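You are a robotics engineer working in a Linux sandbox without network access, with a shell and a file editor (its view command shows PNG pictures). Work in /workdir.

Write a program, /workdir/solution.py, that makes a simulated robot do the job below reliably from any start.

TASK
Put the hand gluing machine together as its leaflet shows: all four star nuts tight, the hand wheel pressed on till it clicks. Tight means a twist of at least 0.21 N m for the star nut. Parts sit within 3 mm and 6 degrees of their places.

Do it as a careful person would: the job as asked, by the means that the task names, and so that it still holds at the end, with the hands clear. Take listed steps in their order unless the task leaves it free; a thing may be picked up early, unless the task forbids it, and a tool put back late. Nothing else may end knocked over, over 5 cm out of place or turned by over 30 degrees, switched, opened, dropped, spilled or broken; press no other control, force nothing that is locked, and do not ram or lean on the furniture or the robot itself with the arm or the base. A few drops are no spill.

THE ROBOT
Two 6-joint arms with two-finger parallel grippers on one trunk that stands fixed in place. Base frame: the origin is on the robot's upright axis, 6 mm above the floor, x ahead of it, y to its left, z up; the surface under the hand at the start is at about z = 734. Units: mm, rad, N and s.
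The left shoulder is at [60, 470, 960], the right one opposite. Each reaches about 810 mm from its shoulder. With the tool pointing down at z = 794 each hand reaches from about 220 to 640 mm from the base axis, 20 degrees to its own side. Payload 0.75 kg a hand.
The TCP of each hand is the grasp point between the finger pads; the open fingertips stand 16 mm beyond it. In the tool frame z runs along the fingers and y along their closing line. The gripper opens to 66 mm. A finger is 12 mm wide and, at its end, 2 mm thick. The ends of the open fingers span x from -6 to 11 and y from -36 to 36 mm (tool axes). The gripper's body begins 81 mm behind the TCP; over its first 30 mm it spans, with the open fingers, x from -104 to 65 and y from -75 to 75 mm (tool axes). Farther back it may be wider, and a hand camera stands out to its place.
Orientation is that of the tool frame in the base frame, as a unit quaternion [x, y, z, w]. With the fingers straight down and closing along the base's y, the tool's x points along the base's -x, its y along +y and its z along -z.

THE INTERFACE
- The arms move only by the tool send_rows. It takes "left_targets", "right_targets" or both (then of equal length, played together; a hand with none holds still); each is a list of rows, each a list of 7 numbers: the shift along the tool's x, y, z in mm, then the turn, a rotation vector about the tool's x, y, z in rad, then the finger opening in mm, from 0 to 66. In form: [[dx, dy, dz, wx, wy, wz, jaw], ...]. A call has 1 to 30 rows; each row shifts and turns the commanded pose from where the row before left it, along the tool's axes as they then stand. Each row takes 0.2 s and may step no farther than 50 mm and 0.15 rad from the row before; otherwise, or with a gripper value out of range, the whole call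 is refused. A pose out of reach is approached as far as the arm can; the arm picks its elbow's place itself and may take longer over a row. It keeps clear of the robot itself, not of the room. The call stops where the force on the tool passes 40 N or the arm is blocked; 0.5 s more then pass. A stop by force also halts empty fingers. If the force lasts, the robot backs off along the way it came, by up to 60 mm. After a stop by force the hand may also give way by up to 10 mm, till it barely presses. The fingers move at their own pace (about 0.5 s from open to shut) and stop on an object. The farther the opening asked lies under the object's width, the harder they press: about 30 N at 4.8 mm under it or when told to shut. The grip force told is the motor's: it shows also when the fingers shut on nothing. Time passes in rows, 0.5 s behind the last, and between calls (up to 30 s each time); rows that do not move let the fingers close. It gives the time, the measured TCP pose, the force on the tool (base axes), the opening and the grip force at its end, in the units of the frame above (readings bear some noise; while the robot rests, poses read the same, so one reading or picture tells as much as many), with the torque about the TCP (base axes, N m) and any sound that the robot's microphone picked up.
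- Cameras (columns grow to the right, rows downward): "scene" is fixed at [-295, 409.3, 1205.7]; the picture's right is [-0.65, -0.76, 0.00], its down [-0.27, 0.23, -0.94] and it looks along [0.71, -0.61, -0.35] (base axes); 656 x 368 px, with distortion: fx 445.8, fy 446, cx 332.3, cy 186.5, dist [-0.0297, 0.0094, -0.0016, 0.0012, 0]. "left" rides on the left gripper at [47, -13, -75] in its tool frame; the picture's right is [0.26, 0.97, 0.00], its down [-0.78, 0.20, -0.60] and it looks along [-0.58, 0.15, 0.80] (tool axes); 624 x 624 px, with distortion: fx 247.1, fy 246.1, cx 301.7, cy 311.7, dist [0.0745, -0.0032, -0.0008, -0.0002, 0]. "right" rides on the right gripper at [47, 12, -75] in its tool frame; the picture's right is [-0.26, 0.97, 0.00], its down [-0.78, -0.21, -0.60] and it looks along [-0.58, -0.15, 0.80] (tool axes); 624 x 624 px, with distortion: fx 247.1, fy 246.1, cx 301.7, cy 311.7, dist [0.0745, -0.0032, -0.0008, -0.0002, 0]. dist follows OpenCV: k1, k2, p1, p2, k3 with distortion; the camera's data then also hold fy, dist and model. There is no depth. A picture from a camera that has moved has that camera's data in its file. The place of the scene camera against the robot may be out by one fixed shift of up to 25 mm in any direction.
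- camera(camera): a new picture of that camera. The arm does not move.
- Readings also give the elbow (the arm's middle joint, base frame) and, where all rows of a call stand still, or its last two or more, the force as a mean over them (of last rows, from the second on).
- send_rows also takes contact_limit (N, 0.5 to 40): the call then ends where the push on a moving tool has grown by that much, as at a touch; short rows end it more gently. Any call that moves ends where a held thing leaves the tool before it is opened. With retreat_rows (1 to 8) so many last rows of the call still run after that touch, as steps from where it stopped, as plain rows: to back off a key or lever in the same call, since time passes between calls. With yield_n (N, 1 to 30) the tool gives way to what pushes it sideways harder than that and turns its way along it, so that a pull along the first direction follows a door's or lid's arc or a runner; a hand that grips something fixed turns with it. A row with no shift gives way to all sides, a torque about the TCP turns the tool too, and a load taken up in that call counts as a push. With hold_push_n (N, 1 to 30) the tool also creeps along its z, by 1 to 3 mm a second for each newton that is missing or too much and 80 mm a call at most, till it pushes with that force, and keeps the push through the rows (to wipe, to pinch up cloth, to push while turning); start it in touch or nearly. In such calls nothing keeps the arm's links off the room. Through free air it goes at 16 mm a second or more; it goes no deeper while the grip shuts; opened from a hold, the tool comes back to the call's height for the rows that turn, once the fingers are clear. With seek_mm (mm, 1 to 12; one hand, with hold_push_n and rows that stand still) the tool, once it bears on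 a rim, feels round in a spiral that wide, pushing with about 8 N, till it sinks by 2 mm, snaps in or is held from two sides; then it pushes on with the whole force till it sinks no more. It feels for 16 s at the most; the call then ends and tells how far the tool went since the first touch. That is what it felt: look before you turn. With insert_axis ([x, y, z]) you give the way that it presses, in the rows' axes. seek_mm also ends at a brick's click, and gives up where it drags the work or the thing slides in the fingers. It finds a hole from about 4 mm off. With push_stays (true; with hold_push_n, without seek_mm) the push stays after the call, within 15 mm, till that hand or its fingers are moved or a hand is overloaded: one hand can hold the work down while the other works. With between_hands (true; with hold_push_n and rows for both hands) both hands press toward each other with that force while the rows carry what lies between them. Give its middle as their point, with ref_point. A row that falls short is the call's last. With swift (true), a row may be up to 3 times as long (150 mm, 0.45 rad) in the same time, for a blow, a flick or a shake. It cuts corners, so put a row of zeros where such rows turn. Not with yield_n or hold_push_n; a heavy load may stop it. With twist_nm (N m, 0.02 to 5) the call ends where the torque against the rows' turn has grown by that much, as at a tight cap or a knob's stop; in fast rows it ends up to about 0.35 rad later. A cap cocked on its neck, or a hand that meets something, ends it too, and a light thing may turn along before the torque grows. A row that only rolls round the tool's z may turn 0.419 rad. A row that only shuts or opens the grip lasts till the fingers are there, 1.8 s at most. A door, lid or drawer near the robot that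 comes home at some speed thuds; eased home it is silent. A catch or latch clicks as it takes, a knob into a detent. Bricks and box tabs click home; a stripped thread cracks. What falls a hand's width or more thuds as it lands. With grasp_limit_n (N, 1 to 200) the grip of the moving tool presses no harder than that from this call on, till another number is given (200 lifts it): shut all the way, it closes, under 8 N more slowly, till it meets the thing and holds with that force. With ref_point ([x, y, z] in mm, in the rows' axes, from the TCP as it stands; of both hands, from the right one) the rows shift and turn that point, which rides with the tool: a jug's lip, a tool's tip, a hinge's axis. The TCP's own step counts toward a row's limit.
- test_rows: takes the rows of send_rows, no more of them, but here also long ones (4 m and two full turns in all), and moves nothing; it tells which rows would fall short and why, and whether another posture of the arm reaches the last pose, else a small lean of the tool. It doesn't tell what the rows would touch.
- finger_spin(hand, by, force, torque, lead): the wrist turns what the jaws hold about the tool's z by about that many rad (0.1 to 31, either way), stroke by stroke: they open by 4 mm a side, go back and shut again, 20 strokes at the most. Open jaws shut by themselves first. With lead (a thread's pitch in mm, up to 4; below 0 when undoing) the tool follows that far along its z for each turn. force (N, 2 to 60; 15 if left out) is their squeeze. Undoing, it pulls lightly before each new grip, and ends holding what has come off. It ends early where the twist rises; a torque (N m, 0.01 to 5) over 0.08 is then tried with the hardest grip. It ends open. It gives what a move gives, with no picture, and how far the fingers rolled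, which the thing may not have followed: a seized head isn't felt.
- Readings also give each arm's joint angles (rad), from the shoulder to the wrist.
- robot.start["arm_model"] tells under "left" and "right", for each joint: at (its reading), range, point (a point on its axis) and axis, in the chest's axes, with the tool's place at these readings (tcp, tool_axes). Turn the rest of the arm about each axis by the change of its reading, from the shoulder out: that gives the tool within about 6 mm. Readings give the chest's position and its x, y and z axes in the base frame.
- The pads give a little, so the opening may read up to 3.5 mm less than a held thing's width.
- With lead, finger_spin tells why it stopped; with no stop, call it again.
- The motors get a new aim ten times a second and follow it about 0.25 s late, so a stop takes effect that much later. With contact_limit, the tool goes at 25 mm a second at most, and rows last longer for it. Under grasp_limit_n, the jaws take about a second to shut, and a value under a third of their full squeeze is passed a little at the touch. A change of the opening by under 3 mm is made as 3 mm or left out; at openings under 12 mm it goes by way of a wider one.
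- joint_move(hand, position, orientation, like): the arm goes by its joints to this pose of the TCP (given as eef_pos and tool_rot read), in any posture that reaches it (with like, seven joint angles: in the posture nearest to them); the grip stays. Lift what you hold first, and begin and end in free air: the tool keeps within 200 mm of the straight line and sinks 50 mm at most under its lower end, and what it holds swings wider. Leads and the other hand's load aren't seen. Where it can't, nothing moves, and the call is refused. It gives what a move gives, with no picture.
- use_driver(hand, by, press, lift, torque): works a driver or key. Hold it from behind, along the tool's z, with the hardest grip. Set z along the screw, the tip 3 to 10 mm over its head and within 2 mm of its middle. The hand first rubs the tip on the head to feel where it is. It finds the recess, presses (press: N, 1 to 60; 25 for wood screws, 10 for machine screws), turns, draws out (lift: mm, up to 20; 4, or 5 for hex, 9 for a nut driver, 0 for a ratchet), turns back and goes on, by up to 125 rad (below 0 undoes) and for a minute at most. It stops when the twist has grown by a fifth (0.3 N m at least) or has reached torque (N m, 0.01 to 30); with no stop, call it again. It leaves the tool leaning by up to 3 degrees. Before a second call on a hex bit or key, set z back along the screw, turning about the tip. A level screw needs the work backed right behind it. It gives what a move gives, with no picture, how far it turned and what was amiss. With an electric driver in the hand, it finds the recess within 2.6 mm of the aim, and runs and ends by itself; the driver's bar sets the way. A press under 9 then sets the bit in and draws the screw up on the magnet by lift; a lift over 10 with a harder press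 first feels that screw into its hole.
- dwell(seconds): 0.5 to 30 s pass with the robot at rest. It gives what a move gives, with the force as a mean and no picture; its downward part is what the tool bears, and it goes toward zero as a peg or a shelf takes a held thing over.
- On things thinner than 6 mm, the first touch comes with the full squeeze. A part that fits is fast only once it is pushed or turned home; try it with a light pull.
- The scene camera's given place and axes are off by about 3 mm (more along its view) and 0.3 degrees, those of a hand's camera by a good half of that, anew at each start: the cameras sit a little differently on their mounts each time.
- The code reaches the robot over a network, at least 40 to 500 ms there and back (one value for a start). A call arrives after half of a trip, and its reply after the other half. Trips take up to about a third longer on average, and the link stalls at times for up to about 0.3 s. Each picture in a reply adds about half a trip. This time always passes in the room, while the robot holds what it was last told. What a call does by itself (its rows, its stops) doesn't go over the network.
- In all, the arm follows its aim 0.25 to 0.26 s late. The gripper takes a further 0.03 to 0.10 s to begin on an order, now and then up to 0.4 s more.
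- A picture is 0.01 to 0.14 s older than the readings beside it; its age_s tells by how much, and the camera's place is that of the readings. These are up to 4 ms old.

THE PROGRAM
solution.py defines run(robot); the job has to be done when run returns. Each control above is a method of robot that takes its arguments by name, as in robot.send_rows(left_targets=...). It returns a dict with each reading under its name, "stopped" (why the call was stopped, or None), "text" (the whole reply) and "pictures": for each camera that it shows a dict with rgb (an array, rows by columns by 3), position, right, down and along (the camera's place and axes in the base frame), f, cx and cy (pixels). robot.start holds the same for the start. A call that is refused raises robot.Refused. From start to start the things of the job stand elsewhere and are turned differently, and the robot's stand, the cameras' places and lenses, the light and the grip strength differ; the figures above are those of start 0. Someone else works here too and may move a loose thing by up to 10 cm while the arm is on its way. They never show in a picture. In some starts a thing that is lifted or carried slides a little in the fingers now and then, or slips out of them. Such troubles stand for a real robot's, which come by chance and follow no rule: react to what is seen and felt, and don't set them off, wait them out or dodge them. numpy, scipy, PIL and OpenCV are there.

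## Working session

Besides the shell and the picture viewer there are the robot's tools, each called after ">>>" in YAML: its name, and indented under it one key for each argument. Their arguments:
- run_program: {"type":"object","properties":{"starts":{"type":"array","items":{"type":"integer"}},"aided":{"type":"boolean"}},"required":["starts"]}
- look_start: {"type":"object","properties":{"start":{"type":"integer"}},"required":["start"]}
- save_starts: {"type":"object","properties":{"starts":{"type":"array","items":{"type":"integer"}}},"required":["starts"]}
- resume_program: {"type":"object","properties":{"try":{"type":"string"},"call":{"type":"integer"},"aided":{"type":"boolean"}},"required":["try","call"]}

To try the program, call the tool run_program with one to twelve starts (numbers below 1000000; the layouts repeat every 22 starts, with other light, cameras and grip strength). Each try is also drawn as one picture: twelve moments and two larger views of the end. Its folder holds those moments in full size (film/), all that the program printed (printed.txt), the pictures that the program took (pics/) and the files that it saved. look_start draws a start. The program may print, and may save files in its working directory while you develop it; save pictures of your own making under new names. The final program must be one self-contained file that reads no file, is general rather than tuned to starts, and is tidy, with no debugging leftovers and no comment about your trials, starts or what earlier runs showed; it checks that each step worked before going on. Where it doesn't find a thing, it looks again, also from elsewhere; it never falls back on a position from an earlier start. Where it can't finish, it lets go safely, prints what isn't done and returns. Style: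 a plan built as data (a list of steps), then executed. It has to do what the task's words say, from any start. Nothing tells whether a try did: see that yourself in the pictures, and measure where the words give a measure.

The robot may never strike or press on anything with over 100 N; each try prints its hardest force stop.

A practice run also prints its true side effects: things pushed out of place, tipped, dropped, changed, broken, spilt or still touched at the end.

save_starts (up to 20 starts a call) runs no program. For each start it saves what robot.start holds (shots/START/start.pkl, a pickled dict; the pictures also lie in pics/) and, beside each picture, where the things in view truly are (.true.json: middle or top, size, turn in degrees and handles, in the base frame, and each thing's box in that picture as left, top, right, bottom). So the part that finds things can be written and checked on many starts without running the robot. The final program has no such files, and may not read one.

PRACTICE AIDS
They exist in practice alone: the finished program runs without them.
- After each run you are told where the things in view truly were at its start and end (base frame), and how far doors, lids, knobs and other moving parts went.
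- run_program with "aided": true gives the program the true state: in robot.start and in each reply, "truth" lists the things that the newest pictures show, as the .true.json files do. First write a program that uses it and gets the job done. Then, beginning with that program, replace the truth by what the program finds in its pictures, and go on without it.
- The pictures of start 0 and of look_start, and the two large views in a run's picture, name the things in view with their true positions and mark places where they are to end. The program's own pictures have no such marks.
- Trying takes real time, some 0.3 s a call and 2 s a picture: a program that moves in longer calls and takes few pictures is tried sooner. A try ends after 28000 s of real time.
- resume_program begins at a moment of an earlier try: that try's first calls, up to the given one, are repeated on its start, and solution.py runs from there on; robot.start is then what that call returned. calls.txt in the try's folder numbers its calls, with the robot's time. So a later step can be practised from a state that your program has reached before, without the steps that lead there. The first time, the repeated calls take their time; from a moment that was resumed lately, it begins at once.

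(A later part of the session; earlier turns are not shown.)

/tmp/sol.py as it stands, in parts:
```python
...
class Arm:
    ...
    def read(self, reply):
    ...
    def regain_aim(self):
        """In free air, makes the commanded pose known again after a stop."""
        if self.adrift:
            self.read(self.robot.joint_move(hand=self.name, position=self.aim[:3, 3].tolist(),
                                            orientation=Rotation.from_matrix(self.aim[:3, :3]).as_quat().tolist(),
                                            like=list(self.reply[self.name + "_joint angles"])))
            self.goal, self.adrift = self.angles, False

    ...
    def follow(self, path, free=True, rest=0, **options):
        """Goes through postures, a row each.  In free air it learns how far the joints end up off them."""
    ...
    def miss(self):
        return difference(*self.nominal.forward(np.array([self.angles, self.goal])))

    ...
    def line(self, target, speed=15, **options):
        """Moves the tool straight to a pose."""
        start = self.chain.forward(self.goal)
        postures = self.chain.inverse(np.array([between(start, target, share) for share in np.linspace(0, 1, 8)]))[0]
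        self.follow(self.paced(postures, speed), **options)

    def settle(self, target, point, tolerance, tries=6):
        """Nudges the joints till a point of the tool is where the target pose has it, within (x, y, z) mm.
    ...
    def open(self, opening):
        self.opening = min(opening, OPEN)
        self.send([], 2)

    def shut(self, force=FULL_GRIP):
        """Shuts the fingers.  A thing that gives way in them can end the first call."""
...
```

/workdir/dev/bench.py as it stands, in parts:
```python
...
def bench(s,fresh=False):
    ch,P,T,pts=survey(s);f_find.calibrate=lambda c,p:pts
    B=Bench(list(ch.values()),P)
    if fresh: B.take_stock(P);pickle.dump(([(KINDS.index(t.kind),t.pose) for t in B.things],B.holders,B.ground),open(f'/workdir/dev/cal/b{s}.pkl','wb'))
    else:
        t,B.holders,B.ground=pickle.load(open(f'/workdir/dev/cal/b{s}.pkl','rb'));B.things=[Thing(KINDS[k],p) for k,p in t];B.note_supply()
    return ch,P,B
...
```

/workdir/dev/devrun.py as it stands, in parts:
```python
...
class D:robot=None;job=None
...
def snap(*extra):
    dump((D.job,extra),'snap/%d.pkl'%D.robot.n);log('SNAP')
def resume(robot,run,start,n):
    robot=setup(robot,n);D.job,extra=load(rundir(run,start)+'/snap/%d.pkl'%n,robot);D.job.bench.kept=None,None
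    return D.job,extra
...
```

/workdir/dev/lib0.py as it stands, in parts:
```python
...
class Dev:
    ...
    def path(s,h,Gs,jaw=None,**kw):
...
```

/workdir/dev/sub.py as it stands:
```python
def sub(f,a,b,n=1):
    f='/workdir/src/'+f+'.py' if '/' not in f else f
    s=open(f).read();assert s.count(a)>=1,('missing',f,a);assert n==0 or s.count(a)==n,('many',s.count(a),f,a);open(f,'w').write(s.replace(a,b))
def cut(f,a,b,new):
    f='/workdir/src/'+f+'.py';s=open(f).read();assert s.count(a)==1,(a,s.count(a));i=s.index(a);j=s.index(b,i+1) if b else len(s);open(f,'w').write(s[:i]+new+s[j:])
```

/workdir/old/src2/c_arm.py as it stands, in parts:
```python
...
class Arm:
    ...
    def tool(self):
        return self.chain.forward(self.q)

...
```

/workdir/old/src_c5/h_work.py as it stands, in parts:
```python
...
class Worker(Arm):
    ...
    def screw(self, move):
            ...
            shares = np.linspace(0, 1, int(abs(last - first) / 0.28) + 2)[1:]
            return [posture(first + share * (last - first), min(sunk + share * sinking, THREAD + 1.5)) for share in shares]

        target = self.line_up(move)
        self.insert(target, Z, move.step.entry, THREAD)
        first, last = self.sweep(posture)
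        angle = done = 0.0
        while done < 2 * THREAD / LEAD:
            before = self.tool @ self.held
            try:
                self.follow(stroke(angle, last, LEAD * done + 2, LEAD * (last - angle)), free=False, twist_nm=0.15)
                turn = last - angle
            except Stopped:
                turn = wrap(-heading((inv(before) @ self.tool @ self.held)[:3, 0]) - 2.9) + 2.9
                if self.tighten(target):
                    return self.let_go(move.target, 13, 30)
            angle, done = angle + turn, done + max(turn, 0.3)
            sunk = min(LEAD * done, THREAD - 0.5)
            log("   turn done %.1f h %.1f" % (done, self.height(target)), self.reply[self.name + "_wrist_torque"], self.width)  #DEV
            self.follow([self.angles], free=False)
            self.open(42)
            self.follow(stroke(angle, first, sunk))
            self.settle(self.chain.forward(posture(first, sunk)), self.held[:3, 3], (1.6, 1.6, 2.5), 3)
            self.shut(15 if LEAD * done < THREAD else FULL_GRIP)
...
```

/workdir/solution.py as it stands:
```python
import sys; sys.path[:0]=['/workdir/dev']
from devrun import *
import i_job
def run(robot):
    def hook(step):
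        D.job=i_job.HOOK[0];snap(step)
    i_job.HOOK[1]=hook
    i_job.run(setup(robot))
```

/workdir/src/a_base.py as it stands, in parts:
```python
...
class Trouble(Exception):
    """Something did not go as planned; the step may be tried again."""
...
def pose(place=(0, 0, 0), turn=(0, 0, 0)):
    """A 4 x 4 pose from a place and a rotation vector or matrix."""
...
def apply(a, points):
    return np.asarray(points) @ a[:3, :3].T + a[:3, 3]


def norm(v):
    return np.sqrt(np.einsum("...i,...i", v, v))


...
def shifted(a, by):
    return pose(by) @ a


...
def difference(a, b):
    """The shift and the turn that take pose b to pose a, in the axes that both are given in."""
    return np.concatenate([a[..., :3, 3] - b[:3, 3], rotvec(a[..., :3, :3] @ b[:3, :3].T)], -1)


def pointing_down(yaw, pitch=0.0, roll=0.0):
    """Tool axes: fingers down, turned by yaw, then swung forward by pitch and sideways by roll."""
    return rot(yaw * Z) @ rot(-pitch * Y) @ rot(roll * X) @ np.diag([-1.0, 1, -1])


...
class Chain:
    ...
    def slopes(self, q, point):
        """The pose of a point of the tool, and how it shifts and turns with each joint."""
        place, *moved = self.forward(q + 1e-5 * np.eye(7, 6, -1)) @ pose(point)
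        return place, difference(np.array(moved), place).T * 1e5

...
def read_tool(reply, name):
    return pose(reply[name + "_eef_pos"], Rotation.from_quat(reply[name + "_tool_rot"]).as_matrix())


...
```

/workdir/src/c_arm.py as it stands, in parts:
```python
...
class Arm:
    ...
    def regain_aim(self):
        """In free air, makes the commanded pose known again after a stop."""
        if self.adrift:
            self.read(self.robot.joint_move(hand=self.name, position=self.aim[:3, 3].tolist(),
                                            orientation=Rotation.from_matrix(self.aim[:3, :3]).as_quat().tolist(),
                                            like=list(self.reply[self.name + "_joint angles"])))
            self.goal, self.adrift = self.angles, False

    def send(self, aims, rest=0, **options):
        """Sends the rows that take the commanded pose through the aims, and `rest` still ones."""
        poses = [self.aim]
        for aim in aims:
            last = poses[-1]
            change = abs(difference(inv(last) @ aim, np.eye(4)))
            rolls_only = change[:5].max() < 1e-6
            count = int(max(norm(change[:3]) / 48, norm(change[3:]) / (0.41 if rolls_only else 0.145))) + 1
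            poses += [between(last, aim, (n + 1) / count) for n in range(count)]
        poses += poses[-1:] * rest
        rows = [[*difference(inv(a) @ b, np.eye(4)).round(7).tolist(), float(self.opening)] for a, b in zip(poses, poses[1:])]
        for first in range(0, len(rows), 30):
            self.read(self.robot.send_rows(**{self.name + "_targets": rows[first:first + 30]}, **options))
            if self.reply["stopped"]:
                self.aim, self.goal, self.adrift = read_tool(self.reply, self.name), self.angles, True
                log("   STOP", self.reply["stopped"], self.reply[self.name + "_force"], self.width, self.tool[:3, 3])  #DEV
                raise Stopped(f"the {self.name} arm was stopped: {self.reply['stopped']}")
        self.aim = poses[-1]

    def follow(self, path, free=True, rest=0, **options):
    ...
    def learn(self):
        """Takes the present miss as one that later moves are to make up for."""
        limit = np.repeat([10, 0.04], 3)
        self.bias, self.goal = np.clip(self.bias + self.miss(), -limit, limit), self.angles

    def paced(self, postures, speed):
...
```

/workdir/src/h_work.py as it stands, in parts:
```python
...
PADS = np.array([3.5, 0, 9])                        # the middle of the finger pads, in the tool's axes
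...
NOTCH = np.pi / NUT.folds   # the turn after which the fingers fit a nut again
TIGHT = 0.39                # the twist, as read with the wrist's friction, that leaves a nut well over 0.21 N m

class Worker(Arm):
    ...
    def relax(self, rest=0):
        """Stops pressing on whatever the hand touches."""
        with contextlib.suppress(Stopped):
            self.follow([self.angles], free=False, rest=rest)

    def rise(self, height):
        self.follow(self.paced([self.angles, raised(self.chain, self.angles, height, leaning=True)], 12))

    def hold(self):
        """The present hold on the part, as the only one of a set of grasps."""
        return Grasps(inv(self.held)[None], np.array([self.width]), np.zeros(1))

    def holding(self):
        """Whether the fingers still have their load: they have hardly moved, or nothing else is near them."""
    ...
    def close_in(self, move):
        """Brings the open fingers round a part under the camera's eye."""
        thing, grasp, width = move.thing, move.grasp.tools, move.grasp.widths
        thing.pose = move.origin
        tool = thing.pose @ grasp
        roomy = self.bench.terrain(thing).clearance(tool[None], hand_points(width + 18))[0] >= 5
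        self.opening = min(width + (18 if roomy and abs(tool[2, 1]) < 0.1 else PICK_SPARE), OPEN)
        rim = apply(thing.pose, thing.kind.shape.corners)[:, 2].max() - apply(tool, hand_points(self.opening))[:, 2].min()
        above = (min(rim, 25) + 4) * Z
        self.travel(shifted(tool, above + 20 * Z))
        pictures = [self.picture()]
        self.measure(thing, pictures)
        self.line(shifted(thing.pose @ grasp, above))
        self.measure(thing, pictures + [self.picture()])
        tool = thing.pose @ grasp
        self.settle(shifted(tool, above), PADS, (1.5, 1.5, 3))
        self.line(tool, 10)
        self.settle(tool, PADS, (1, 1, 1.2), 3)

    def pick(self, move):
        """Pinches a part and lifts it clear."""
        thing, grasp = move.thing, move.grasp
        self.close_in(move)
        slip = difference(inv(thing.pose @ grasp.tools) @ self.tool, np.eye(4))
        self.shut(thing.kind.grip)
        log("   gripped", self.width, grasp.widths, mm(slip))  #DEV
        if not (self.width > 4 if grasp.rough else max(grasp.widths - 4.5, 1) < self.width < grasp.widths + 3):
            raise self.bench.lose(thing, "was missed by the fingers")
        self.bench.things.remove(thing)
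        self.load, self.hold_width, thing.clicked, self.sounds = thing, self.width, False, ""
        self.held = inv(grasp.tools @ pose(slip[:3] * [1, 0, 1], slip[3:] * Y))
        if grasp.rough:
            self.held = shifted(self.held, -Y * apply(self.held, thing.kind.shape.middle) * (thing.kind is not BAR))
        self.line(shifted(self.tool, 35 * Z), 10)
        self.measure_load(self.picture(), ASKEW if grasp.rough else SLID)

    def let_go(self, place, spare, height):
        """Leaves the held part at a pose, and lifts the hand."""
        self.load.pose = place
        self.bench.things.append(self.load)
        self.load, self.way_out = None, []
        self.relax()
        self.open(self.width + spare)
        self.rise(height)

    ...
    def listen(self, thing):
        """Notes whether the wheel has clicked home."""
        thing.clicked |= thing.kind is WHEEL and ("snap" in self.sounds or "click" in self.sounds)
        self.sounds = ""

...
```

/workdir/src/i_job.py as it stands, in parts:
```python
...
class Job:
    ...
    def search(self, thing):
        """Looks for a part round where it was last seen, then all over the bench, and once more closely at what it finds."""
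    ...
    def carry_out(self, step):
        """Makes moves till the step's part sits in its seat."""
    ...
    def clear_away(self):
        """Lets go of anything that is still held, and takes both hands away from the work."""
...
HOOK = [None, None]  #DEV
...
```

```bash
cd /workdir/dev && grep -B3 -A2 "out of reach" ../runs/024_start20/log.txt | cut -c1-260 | sed 's/  */ /g'; cat > /tmp/e.py <<'E'
from sub import *
sub('c_arm','''        self.aim = poses[-1]
''','''            self.adrift |= "out of reach" in self.reply["text"]
        self.aim = poses[-1]
''')
sub('c_arm','''        limit = np.repeat([10, 0.04], 3)
''','''        limit = np.repeat([10, 0.04], 3)
        self.adrift |= norm(self.miss()[:3]) > 20
''')
sub('c_arm','makes the commanded pose known again after a stop.','makes the commanded pose known again after the robot has changed it.')
sub('h_work','''        self.settle(tool, PADS, (1, 1, 1.2), 3)

''','''        self.settle(tool, PADS, (1, 1, 1.2), 3)
        if norm(apply(self.tool, PADS) - apply(tool, PADS)) > 6:
            raise Trouble(f"the fingers did not get round the {thing.kind.name}")

''')
sub('h_work','''        self.shut(thing.kind.grip)
''','''        if grasp.rough:
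            self.shut(5)
        self.shut(thing.kind.grip)
''')
sub('h_work','''        self.line(shifted(self.tool, 35 * Z), 10)
''','''        before = self.tool
        self.line(shifted(before, 35 * Z), 10)
        if thing.kind.weight and self.tool[2, 3] < before[2, 3] + 10:
            self.chain.strength -= 0.5
            self.line(before, free=False)
            self.let_go(thing.pose, PICK_SPARE, 45)
            raise Trouble(f"the {thing.kind.name} is too heavy at this reach")
''')
sub('h_work','''TIGHT = 0.39 ''','''STIFFNESS = np.array([155, 160, 160, 75, 75, 20])   # of the joints, in N m per rad
TIGHT = 0.39 ''')
cut('h_work','''        with contextlib.suppress(Stopped):
            for depth in range(0, 56''','''        self.relax()
        self.line(shifted(tool, (move.drop + 14)''','''        with contextlib.suppress(Stopped):
            self.line(tool, 6, free=False)
            touch = self.goal
            give = way @ self.chain.slopes(touch, TIPS)[1][:3] / 1000 / STIFFNESS
            for force in range(4, 41, 3):
                self.follow(np.linspace(self.goal, touch - force * give, 3)[1:], free=False)
                self.listen(thing)
                log("   press", force, inv(self.bench.frame)[:3, :3] @ difference(self.tool @ pose(TIPS), tool @ pose(TIPS))[:3], self.reply[self.name + "_force"], "%.0f" % norm(difference(self.aim, read_tool(self.reply, self.name))[:3]), thing.clicked)  #DEV
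                if thing.clicked or norm(apply(self.tool, TIPS) - apply(tool, TIPS)) > move.drop + 12:
                    break
''')
sub('h_work','''SNUG = ''','''TIPS = np.array([4.5, 0, 16])                       # and that of the fingertips
SNUG = ''')
E
PYTHONPATH=. python /tmp/e.py
cat > rs.py <<'E'
# writes a solution.py that resumes: run start n [extra code file]
import sys
run,st,n=sys.argv[1:4];extra=open(sys.argv[4]).read() if len(sys.argv)>4 else ''
open('/workdir/solution.py','w').write(f'''import sys; sys.path[:0]=['/workdir/dev']
from devrun import *
import i_job
COUNT=99
def before(job,robot): pass
def after(job,robot): pass
{extra}
def run(robot):
    job,_=resume(robot,{run},{st},{n})
    for c in job.workers: c.__dict__.setdefault('strength',17.3)
    i_job.HOOK[1]=lambda step:snap(step)
    before(job,D.robot)
    try:
        for _ in range(min(COUNT,len(job.steps))):
            job.carry_out(job.steps[0]);job.steps.pop(0)
    except Trouble as t: print('Stopping',t)
    job.clear_away();print('left',len(job.steps))
    after(job,D.robot)
''')
E
cat > /tmp/extra.py <<'E'
def after(job,robot):
    import re
    w=next(w for w in job.workers.values() if w.name=='right');w.adrift=True;w.regain_aim()
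    for y in (-410,-200):
      for yaw,pitch in [(0,0),(45,0),(90,0),(135,0),(170,0),(-90,0),(90,25),(90,-25),(0,-20),(0,20),(170,20),(170,-20)]:
        T=[pose((x,y,758),pointing_down(yaw*DEG,pitch*DEG)) for x in range(340,195,-5)]
        P=[w.aim]+T
        rows=[[*difference(inv(a)@b,np.eye(4)).round(6).tolist(),46.] for a,b in zip(P,P[1:])]
        try: r=robot.test_rows(right_targets=rows)['text']
        except Exception as e: r=str(e)
        m=re.search(r'rows? (\d+)',r)
        print(y,yaw,pitch,m and 350-5*int(m[1]),'body' in r, r[:200] if yaw==45 and y==-410 else '')
E
python rs.py 24 12 1324 /tmp/extra.py; ls ../runs/024_start12/snap | sort -n | tail -12 | tr '\n' ' '
```

```text
 717 settle [ 0.3 -0.7 -0.7 0.8 -2.9 -0.4]
 718 > 4 [ 0.4 -0.4 5. 5.8 -3.9 1.9] F [1.1 0.2 3. ] w 46.6 
 718 settle [-0.4 0.2 -5. -6.3 4.4 -2.2]
 719 > 1 [ 0.5 -0.3 4.9 0.4 -4. 0.7] F [2.4 0.7 2.9] w 46.6 ["right hand out of reach, approached as far as the arm can: row 1 (row 1: the arm would meet the robot's body; short by 5.0 mm and 0.0 rad)"]
 719 settle [-0.4 0.2 -5. -6.3 4.4 -2.2]
 720 > 1 [ 0.5 -0.3 4.9 0.4 -4. 0.7] F [1.3 0.7 2.8] w 46.6 ["right hand out of reach, approached as far as the arm can: row 1 (row 1: the arm would meet the robot's body; short by 5.0 mm and 0.0 rad)"]
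 720 settle [-0.4 0.2 -5. -6.3 4.4 -2.2]
 721 > 1 [ 0.5 -0.3 4.9 0.4 -4. 0.7] F [2.4 1. 3.3] w 46.6 
1298.pkl 1299.pkl 1324.pkl 1349.pkl 1362.pkl 1375.pkl 1388.pkl 1401.pkl 1414.pkl 1427.pkl 1440.pkl 1453.pkl 
```

```bash
cd /workdir && cat solution.py | head -80 && wc -l src/*.py
```

```text
import sys; sys.path[:0]=['/workdir/dev']
from devrun import *
import i_job
COUNT=99
def before(job,robot): pass
def after(job,robot): pass
def after(job,robot):
    import re
    w=next(w for w in job.workers.values() if w.name=='right');w.adrift=True;w.regain_aim()
    for y in (-410,-200):
      for yaw,pitch in [(0,0),(45,0),(90,0),(135,0),(170,0),(-90,0),(90,25),(90,-25),(0,-20),(0,20),(170,20),(170,-20)]:
        T=[pose((x,y,758),pointing_down(yaw*DEG,pitch*DEG)) for x in range(340,195,-5)]
        P=[w.aim]+T
        rows=[[*difference(inv(a)@b,np.eye(4)).round(6).tolist(),46.] for a,b in zip(P,P[1:])]
        try: r=robot.test_rows(right_targets=rows)['text']
        except Exception as e: r=str(e)
        m=re.search(r'rows? (\d+)',r)
        print(y,yaw,pitch,m and 350-5*int(m[1]),'body' in r, r[:200] if yaw==45 and y==-410 else '')

def run(robot):
    job,_=resume(robot,24,12,1324)
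    for c in job.workers: c.__dict__.setdefault('strength',17.3)
    i_job.HOOK[1]=lambda step:snap(step)
    before(job,D.robot)
    try:
        for _ in range(min(COUNT,len(job.steps))):
            job.carry_out(job.steps[0]);job.steps.pop(0)
    except Trouble as t: print('Stopping',t)
    job.clear_away();print('left',len(job.steps))
    after(job,D.robot)
   245 src/a_base.py
   242 src/b_geom.py
   142 src/c_arm.py
    74 src/d_calib.py
   167 src/e_models.py
   338 src/f_find.py
   447 src/g_plan.py
   343 src/h_work.py
   284 src/i_job.py
  2282 total
```

```bash
cd /workdir && cat src/a_base.py src/c_arm.py
```

```text
"""Puts the hand gluing machine together, step by step as its leaflet shows.

The arms first calibrate themselves on their own pictures.  Every thing is then found and
measured by fitting a model of it to the pictures, and the steps of PLAN are carried out,
each one checked before the next begins.  Units: mm, rad, N, s.
"""
import contextlib
import functools
import itertools
import operator
from dataclasses import dataclass

import cv2
import numpy as np
from scipy.ndimage import gaussian_filter
from scipy.spatial import ConvexHull
from scipy.spatial.transform import Rotation

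X, Y, Z = np.eye(3)
DEG = np.pi / 180
OPEN = 66.0
FULL_GRIP = 200


LOG = [False]  #DEV
def log(*a):  #DEV
    if LOG[0]: print(*a, flush=True)  #DEV
class Trouble(Exception):
    """Something did not go as planned; the step may be tried again."""


# ---------------------------------------------------------------- poses

def rot(vector):
    return Rotation.from_rotvec(np.array(vector, float)).as_matrix()


def rotvec(matrix):
    return Rotation.from_matrix(matrix[..., :3, :3].copy()).as_rotvec()


def pose(place=(0, 0, 0), turn=(0, 0, 0)):
    """A 4 x 4 pose from a place and a rotation vector or matrix."""
    turn = np.asarray(turn, float)
    result = np.eye(4)
    result[:3, :3] = turn if turn.ndim == 2 else rot(turn)
    result[:3, 3] = place
    return result


def inv(a):
    return np.linalg.inv(a)


def apply(a, points):
    return np.asarray(points) @ a[:3, :3].T + a[:3, 3]


def norm(v):
    return np.sqrt(np.einsum("...i,...i", v, v))


def unit(v):
    return v / np.maximum(norm(v), 1e-9)[..., None]


def swing(a, b):
    """The shortest turn that takes unit vector a to b."""
    return rot(unit(np.cross(a + [1e-7, 2e-7, 3e-7], b)) * np.arccos(np.clip(a @ b, -1, 1)))


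def shifted(a, by):
    return pose(by) @ a


def heading(v):
    return np.arctan2(v[..., 1], v[..., 0])


def wrap(angle):
    return (angle + np.pi) % (2 * np.pi) - np.pi


def between(a, b, share):
    """The pose that share of the way from a to b."""
    return pose(a[:3, 3] + share * (b[:3, 3] - a[:3, 3]), a[:3, :3] @ rot(share * rotvec(inv(a) @ b)))


def difference(a, b):
    """The shift and the turn that take pose b to pose a, in the axes that both are given in."""
    return np.concatenate([a[..., :3, 3] - b[:3, 3], rotvec(a[..., :3, :3] @ b[:3, :3].T)], -1)


def pointing_down(yaw, pitch=0.0, roll=0.0):
    """Tool axes: fingers down, turned by yaw, then swung forward by pitch and sideways by roll."""
    return rot(yaw * Z) @ rot(-pitch * Y) @ rot(roll * X) @ np.diag([-1.0, 1, -1])


# ---------------------------------------------------------------- kinematics

class Chain:
    """One arm's joints and camera, corrected by the errors that calibration finds."""

    JOINTS = [0, 1, 3, 4, 5, 6]

    def __init__(self, start, name):
        model = start["arm_model"][name]
        points = np.array(model["point"])
        self.sign = np.sign(model["axis"][0][2])
        self.shoulder = points[1] + np.round(start["chest position"])
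        self.upper, self.fore = norm(points[3] - points[1]), norm(points[5] - points[3])
        self.hand = norm(model["tcp"] - points[5])
        self.crank = model["at"][3] - np.arccos(unit(points[3] - points[1]) @ unit(points[5] - points[3]))
        self.range = np.array(model["range"])[self.JOINTS]
        self.mount = inv(read_tool(start, name)) @ read_camera(start["pictures"][name])
        self.strength = 17.3    # the moment that the shoulder is trusted to lift
        self.correct(np.zeros(18))

    def correct(self, errors):
        """Takes the six joints' offsets, then shift and turn of the camera, then those of the arm's foot."""
        self.errors, self.offset = errors, errors[:6]
        self.camera = shifted(self.mount, errors[6:9]) @ pose(turn=errors[9:12])
        self.foot = pose(self.shoulder + errors[12:15], errors[15:])

    def links(self, q):
        """Elbow, wrist and tool pose for joint readings q (one set or many)."""
        q = (q + self.offset)[..., None]
        waist = self.foot[:3, :3] @ rot(self.sign * q[..., 0, :] * Z)
        elbow = self.foot[:3, 3] + self.upper * (waist @ rot((q[..., 1, :] + self.crank) * Y))[..., 2]
        axes = waist @ rot((q[..., 1, :] + q[..., 2, :]) * Y)
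        wrist = elbow + self.fore * axes[..., 2]
        axes = axes @ rot(self.sign * q[..., 3, :] * Z) @ rot(q[..., 4, :] * Y) @ rot(self.sign * q[..., 5, :] * Z)
        tool = np.zeros(axes.shape[:-2] + (4, 4))
        tool[..., :3, :3], tool[..., :3, 3], tool[..., 3, 3] = axes, wrist + self.hand * axes[..., 2], 1
        return elbow, wrist, tool

    def forward(self, q):
        return self.links(q)[2]

    def moment(self, q, weight):
        """About how hard the arm and a weight in its hand bear on the shoulder (N m)."""
        elbow, wrist, tool = self.links(q)
        return [12, 17.6, 4 + weight] @ norm((np.array([elbow, wrist, tool[..., :3, 3]]) - self.shoulder)[..., :2]) / 1000

    def slopes(self, q, point):
        """The pose of a point of the tool, and how it shifts and turns with each joint."""
        place, *moved = self.forward(q + 1e-5 * np.eye(7, 6, -1)) @ pose(point)
        return place, difference(np.array(moved), place).T * 1e5

    def leaning(self, tool):
        """The tool's pose, leaned as far as it takes to bring the wrist within the arm's reach."""
        reach, longest = tool[:3, 3] - self.foot[:3, 3], 0.984 * (self.upper + self.fore)
        allowed = np.arccos(np.clip((reach @ reach + self.hand ** 2 - longest ** 2) / (2 * norm(reach) * self.hand), -1, 1))
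        lean = max(np.arccos(tool[:3, 2] @ unit(reach)) - allowed, 0)
        return pose(tool[:3, 3], rot(lean * unit(np.cross(tool[:3, 2], reach))) @ tool[:3, :3])

    def inverse(self, tool):
        """Joint readings for tool poses (one or many), and the room left to the nearest limit (rad)."""
        tool = inv(self.foot) @ tool
        reach = tool[..., :3, 3] - self.hand * tool[..., :3, 2]
        cosine = (norm(reach) ** 2 - self.upper ** 2 - self.fore ** 2) / (2 * self.upper * self.fore)
        bend = np.arccos(np.clip(cosine, -1, 1))
        lean = np.arctan2(norm(reach[..., :2]), reach[..., 2])
        lean = lean - np.arctan2(self.fore * np.sin(bend), self.upper + self.fore * np.cos(bend))
        waist = heading(reach)
        arm = rot(waist[..., None] * Z) @ rot((lean + bend)[..., None] * Y)
        w = np.swapaxes(arm, -1, -2) @ tool[..., :3, :3]
        q = np.stack([self.sign * waist, lean - self.crank, bend + self.crank,
                      self.sign * np.arctan2(w[..., 1, 2], w[..., 0, 2]), np.arccos(np.clip(w[..., 2, 2], -1, 1)),
                      self.sign * np.arctan2(w[..., 2, 1], -w[..., 2, 0])], -1) - self.offset
        room = (np.minimum(q - self.range[:, 0], self.range[:, 1] - q) - [0.08, 0.025, 0.08, 0.08, 0.08, 0.15]).min(-1)
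        flexion = q[..., 4] + min(self.offset[4], 0)
        return q, np.min([room, bend - 0.36, flexion - 0.13, 1.75 - abs(q[..., 3]), 1.9 - abs(waist)], axis=0)


def read_tool(reply, name):
    return pose(reply[name + "_eef_pos"], Rotation.from_quat(reply[name + "_tool_rot"]).as_matrix())


# ---------------------------------------------------------------- pictures

def read_camera(data):
    axes = np.column_stack([data["right"], data["down"], data["along"]])
    return pose(data["position"], Rotation.from_matrix(axes).as_matrix())


class Picture:
    """A hand camera's picture, with the posture and the opening at which it was taken."""

    TONES = 20 * np.sqrt(np.arange(256, dtype=np.float32) + 10)

    def __init__(self, data, chain, angles, opening):
        self.rgb = np.ascontiguousarray(data["rgb"])
        self.focal, self.middle = np.array([data["f"], data["fy"]]), np.array([data["cx"], data["cy"]])
        self.dist = np.array(data["dist"], float)
        self.chain, self.angles, self.opening = chain, angles, opening
        self.place()

    def place(self, correction=np.eye(4)):
        self.tool = correction @ self.chain.forward(self.angles)
        self.pose = self.tool @ self.chain.camera
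        self.eye = self.pose[:3, 3]

    def project(self, points):
        """Pixels of points; those far out of view come out at (-99, -99)."""
        local = (points - self.eye) @ self.pose[:3, :3]
        depth = np.maximum(local[..., 2], 1e-3)
        x, y = local[..., 0] / depth, local[..., 1] / depth
        k1, k2, p1, p2 = self.dist[:4]
        r = x * x + y * y
        gain = 1 + r * (k1 + r * k2)
        pixels = np.stack([x * gain + 2 * p1 * x * y + p2 * (r + 2 * x * x),
                           y * gain + 2 * p2 * x * y + p1 * (r + 2 * y * y)], -1) * self.focal + self.middle
        return np.where((r < 4)[..., None], pixels, -99)

    def inside(self, pixels, border=3):
        return ((pixels > border) & (pixels < np.array(self.rgb.shape[1::-1]) - 1 - border)).all(-1)

    def gradients(self, pixels):
        """Colour gradients along columns and rows at an array of pixels, with dark tones stretched."""
        low = np.clip(pixels[:, [0, -1]].min((0, 1)) - 4, 0, np.array(self.rgb.shape[1::-1]) - 8).astype(int)
        high = np.maximum(pixels[:, [0, -1]].max((0, 1)) + 6, low + 8).astype(int)
        tones = cv2.GaussianBlur(cv2.LUT(self.rgb[low[1]:high[1], low[0]:high[0]], self.TONES), (0, 0), 0.6)
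        return [sample(cv2.Scharr(tones, -1, dx, 1 - dx, scale=1 / 32), pixels - low) for dx in (1, 0)]

    def edge_distances(self):
        """For each of eight directions, how far each pixel lies from the nearest edge that runs that way."""
        tones = cv2.GaussianBlur(cv2.LUT(self.rgb, self.TONES), (0, 0), 0.8)
        gx, gy = (cv2.Scharr(tones, -1, dx, 1 - dx) for dx in (1, 0))
        plain = cv2.Canny(gx.astype(np.int16), gy.astype(np.int16), 70, 150, L2gradient=True) == 0
        twice = np.arctan2(-2 * (gx * gy).sum(-1), (gy ** 2 - gx ** 2).sum(-1))
        return np.array([cv2.distanceTransform(np.uint8(plain | (np.cos(twice - k * np.pi / 4) < 0.7)), cv2.DIST_L2, 3)
                         for k in range(8)])

    def rays(self, pixels):
        """Unit directions of pixels in the camera's own axes."""
        matrix = np.array([[self.focal[0], 0, self.middle[0]], [0, self.focal[1], self.middle[1]], [0, 0, 1]])
        flat = cv2.undistortPointsIter(np.array(pixels, float).reshape(-1, 1, 2), matrix, self.dist,
                                       None, None, (cv2.TERM_CRITERIA_COUNT, 30, 0))[:, 0]
        return unit(np.column_stack([flat, np.ones(len(flat))]))


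def sample(image, pixels):
    """The image's values at a two-dimensional array of pixels."""
    return cv2.remap(image, pixels.astype(np.float32), None, cv2.INTER_LINEAR)
from b_geom import *
# ---------------------------------------------------------------- moving an arm

class Stopped(Trouble):
    """The robot ended a move early."""


class Arm:
    """Moves one arm along joint paths, leading each joint by what sag and friction make it trail."""

    def __init__(self, robot, name):
        self.robot, self.name = robot, name
        self.nominal, self.chain = Chain(robot.start, name), Chain(robot.start, name)
        self.aim, self.adrift = read_tool(robot.start, name), False
        self.opening, self.sounds = OPEN, ""
        self.bias, self.way = np.zeros(6), np.zeros(6)
        self.read(robot.start)
        self.goal = self.angles

    def read(self, reply):
        self.reply = reply
        rough = np.array(reply[self.name + "_joint angles"])[Chain.JOINTS]
        tool, slopes = self.nominal.slopes(rough, np.zeros(3))
        weights = np.array([20, 20, 20, 1700, 1700, 1700])
        error = difference(read_tool(reply, self.name), tool) * weights
        self.angles = rough + np.linalg.lstsq(np.vstack([slopes * weights[:, None], 1700 * np.eye(6)]), np.r_[error, np.zeros(6)])[0]
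        self.tool = self.chain.forward(self.angles)
        self.width = reply[self.name + "_grip_width"]
        self.sounds += str(reply.get("heard") or "")
        self.heard = [l for l in reply["text"].split("\n") if not l.startswith(("t:", "left_", "right_", "chest", "left joints", "right joints"))] or ""  #DEV

    def picture(self):
        data = self.robot.camera(camera=self.name)["pictures"][self.name]
        angles = self.nominal.inverse(read_camera(data) @ inv(self.chain.mount))[0]
        return Picture(data, self.chain, angles, self.width)

    def lead(self, q):
        """How far the command has to lie ahead of posture q, given the ways that the joints last moved."""
        reach = norm((self.nominal.links(q)[1] - self.nominal.shoulder)[:2])
        sag = np.array([0, reach / 25 - 2.5, 1, 4, 2, -3])
        play = np.array([0.6, 3.5 + reach / 32, 6.5, 1.2, 1, 0.8])
        return 1e-3 * (self.way * play - sag)

    def regain_aim(self):
        """In free air, makes the commanded pose known again after the robot has changed it."""
        if self.adrift:
            self.read(self.robot.joint_move(hand=self.name, position=self.aim[:3, 3].tolist(),
                                            orientation=Rotation.from_matrix(self.aim[:3, :3]).as_quat().tolist(),
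                                            like=list(self.reply[self.name + "_joint angles"])))
            self.goal, self.adrift = self.angles, False

    def send(self, aims, rest=0, **options):
        """Sends the rows that take the commanded pose through the aims, and `rest` still ones."""
        poses = [self.aim]
        for aim in aims:
            last = poses[-1]
            change = abs(difference(inv(last) @ aim, np.eye(4)))
            rolls_only = change[:5].max() < 1e-6
            count = int(max(norm(change[:3]) / 48, norm(change[3:]) / (0.41 if rolls_only else 0.145))) + 1
            poses += [between(last, aim, (n + 1) / count) for n in range(count)]
        poses += poses[-1:] * rest
        rows = [[*difference(inv(a) @ b, np.eye(4)).round(7).tolist(), float(self.opening)] for a, b in zip(poses, poses[1:])]
        for first in range(0, len(rows), 30):
            self.read(self.robot.send_rows(**{self.name + "_targets": rows[first:first + 30]}, **options))
            if self.reply["stopped"]:
                self.aim, self.goal, self.adrift = read_tool(self.reply, self.name), self.angles, True
                log("   STOP", self.reply["stopped"], self.reply[self.name + "_force"], self.width, self.tool[:3, 3])  #DEV
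                raise Stopped(f"the {self.name} arm was stopped: {self.reply['stopped']}")
            self.adrift |= "out of reach" in self.reply["text"]
        self.aim = poses[-1]

    def follow(self, path, free=True, rest=0, **options):
        """Goes through postures, a row each.  In free air it learns how far the joints end up off them."""
        aims = []
        for goal in path:
            self.way = np.clip(self.way + (goal - self.goal) / 6e-4, -1, 1)
            self.goal = goal
            aims.append(goal + self.lead(goal))
        aims = self.nominal.forward(np.clip(aims, *self.nominal.range.T))
        aims[:, :3, :3], aims[:, :3, 3] = rot(-self.bias[3:]) @ aims[:, :3, :3], aims[:, :3, 3] - self.bias[:3]
        self.send(aims, rest, **options)
        log("      >", len(path), self.miss() * [1, 1, 1, 1e3, 1e3, 1e3], "F", np.array(self.reply[self.name + "_force"]), "w", self.width, self.heard)  #DEV
        if free:
            self.learn()

    def miss(self):
        return difference(*self.nominal.forward(np.array([self.angles, self.goal])))

    def learn(self):
        """Takes the present miss as one that later moves are to make up for."""
        limit = np.repeat([10, 0.04], 3)
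        self.adrift |= norm(self.miss()[:3]) > 20
        self.bias, self.goal = np.clip(self.bias + self.miss(), -limit, limit), self.angles

    def paced(self, postures, speed):
        """Rows along a chain of postures, easing in and out, at about `speed` mm a row at most."""
        postures = np.array(postures)
        tools = self.chain.forward(postures)
        turns = np.maximum(norm(rotvec(inv(tools[:-1]) @ tools[1:])), 0.7 * abs(np.diff(postures, axis=0)).max(1))
        lengths = np.r_[0, np.cumsum(np.maximum(norm(np.diff(tools[:, :3, 3], axis=0)), 280 * turns) + 1e-6)]
        count = int(lengths[-1] / speed + min(lengths[-1] / 6, 2)) + 1
        rates = np.minimum(np.minimum(np.arange(count), np.arange(count)[::-1]) + 1, 3)
        marks = np.cumsum(rates) / rates.sum() * lengths[-1]
        return np.column_stack([np.interp(marks, lengths, column) for column in postures.T])

    def line(self, target, speed=15, **options):
        """Moves the tool straight to a pose."""
        start = self.chain.forward(self.goal)
        postures = self.chain.inverse(np.array([between(start, target, share) for share in np.linspace(0, 1, 8)]))[0]
        self.follow(self.paced(postures, speed), **options)

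    def settle(self, target, point, tolerance, tries=6):
        """Nudges the joints till a point of the tool is where the target pose has it, within (x, y, z) mm.

        The shoulder and the elbow, which stick, are left alone where the other joints will do.
        """
        weights = 1 / np.r_[tolerance, [0.012 + 0.012 * min(tolerance)] * 3]
        for _ in range(tries):
            place, slopes = self.chain.slopes(self.angles, point)
            error = difference(target @ pose(point), place) * weights
            log("    settle", error / weights * [1, 1, 1, 1e3, 1e3, 1e3])  #DEV
            if norm(error[:3]) < 1 and norm(error[3:]) < 1.5:
                break
            options = []
            for held in ([], [1], [2], [1, 2]):
                used = slopes * weights[:, None]
                used[:, held] = 0
                step = np.linalg.solve(used.T @ used + 400 * np.eye(6), used.T @ error)
                options.append((norm(used @ step - error) ** 2 + (step * self.way < 0)[1:3] @ [0.4, 0.2] - 0.03 * len(held), step))
            self.follow([self.angles + min(options, key=operator.itemgetter(0))[1]])

    def open(self, opening):
        self.opening = min(opening, OPEN)
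        self.send([], 2)

    def shut(self, force=FULL_GRIP):
        """Shuts the fingers.  A thing that gives way in them can end the first call."""
        self.opening = 0
        try:
            self.send([], 2, grasp_limit_n=force)
        except Stopped:
            self.send([], 2)
```

>>> resume_program:
  try: "024_start12"
  call: 1324
  aided: true

```text
start 12: the program ran to its end; ended at 2406 s after 43 calls; force stops 0; side effects: none; picture: runs/025_start12/film.png
truly, at the start (base frame, mm): small glue trough middle [331.0, -110.0, 758.0], turned -81.0 degrees; steel glue roller middle [592.0, -233.0, 767.0], turned 98.0 degrees; rubber top roller middle [590.0, -306.0, 767.0], turned 98.0 degrees; bearing block middle [417.0, 26.0, 760.0], turned -76.0 degrees; bearing block middle [564.0, 71.0, 760.0], turned -36.0 degrees; pressure pad middle [308.0, 23.0, 754.0], turned -95.0 degrees; rubber spring middle [359.0, 37.0, 748.0], turned 159.0 degrees; bridge bar middle [539.0, 230.0, 745.0], turned 8.0 degrees; bearing block middle [434.0, 118.0, 760.0], turned -109.0 degrees; bearing block middle [524.0, 144.0, 760.0], turned -101.0 degrees; pressure pad middle [229.0, 252.0, 754.0], turned 54.0 degrees; rubber spring middle [442.0, -237.0, 748.0], turned -111.0 degrees; bridge bar middle [435.0, 253.0, 745.0], turned 11.0 degrees; feed plate middle [341.0, 194.0, 761.0], turned 2.0 degrees; stripper comb middle [498.0, -419.0, 761.0], turned 4.0 degrees; star nut middle [478.0, 34.0, 749.0], turned 142.0 degrees
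truly, at the end (base frame, mm): small glue trough middle [453.0, -104.0, 770.0], turned -78.0 degrees; steel glue roller middle [456.0, -114.0, 799.0], turned 12.0 degrees; rubber top roller middle [454.0, -103.0, 840.0], turned -168.0 degrees; bearing block middle [437.0, -21.0, 827.0], turned 102.0 degrees; bearing block middle [471.0, -185.0, 827.0], turned 102.0 degrees; pressure pad middle [437.0, -21.0, 861.0], turned -78.0 degrees; rubber spring middle [437.0, -21.0, 873.0], turned 159.0 degrees; bridge bar middle [471.0, -187.0, 887.0], turned 102.0 degrees; bearing block middle [471.0, -186.0, 786.0], turned -78.0 degrees; bearing block middle [437.0, -21.0, 786.0], turned -78.0 degrees; pressure pad middle [471.0, -185.0, 861.0], turned 102.0 degrees; rubber spring middle [471.0, -186.0, 873.0], turned 168.0 degrees; bridge bar middle [437.0, -22.0, 887.0], turned 102.0 degrees; feed plate middle [406.0, -114.0, 822.0], turned -79.0 degrees; star nut middle [442.0, -192.0, 901.0], turned -160.0 degrees; star nut middle [499.0, -180.0, 901.0], turned 7.0 degrees
left 0
-410 0 0 240 True 
-410 45 0 240 True right hand would fall short: row 22, 23, 24, 25, 26, 27, 28, 29 (row 22: the arm would meet the robot's body; short by 6.0 mm and 0.0 rad; no clear posture reaches the last pose from here; it does wit
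-410 90 0 255 True 
-410 135 0 240 True 
-410 170 0 270 True 
-410 -90 0 255 True 
-410 90 25 255 True 
-410 90 -25 255 True 
-410 0 -20 None False 
-410 0 20 345 False 
-410 170 20 225 True 
-410 170 -20 325 True 
-200 0 0 240 True 
-200 45 0 240 True 
-200 90 0 255 True 
-200 135 0 240 True 
-200 170 0 210 True 
-200 -90 0 255 True 
-200 90 25 255 True 
-200 90 -25 255 True 
-200 0 -20 None False 
-200 0 20 265 True 
-200 170 20 None False 
-200 170 -20 325 True
```

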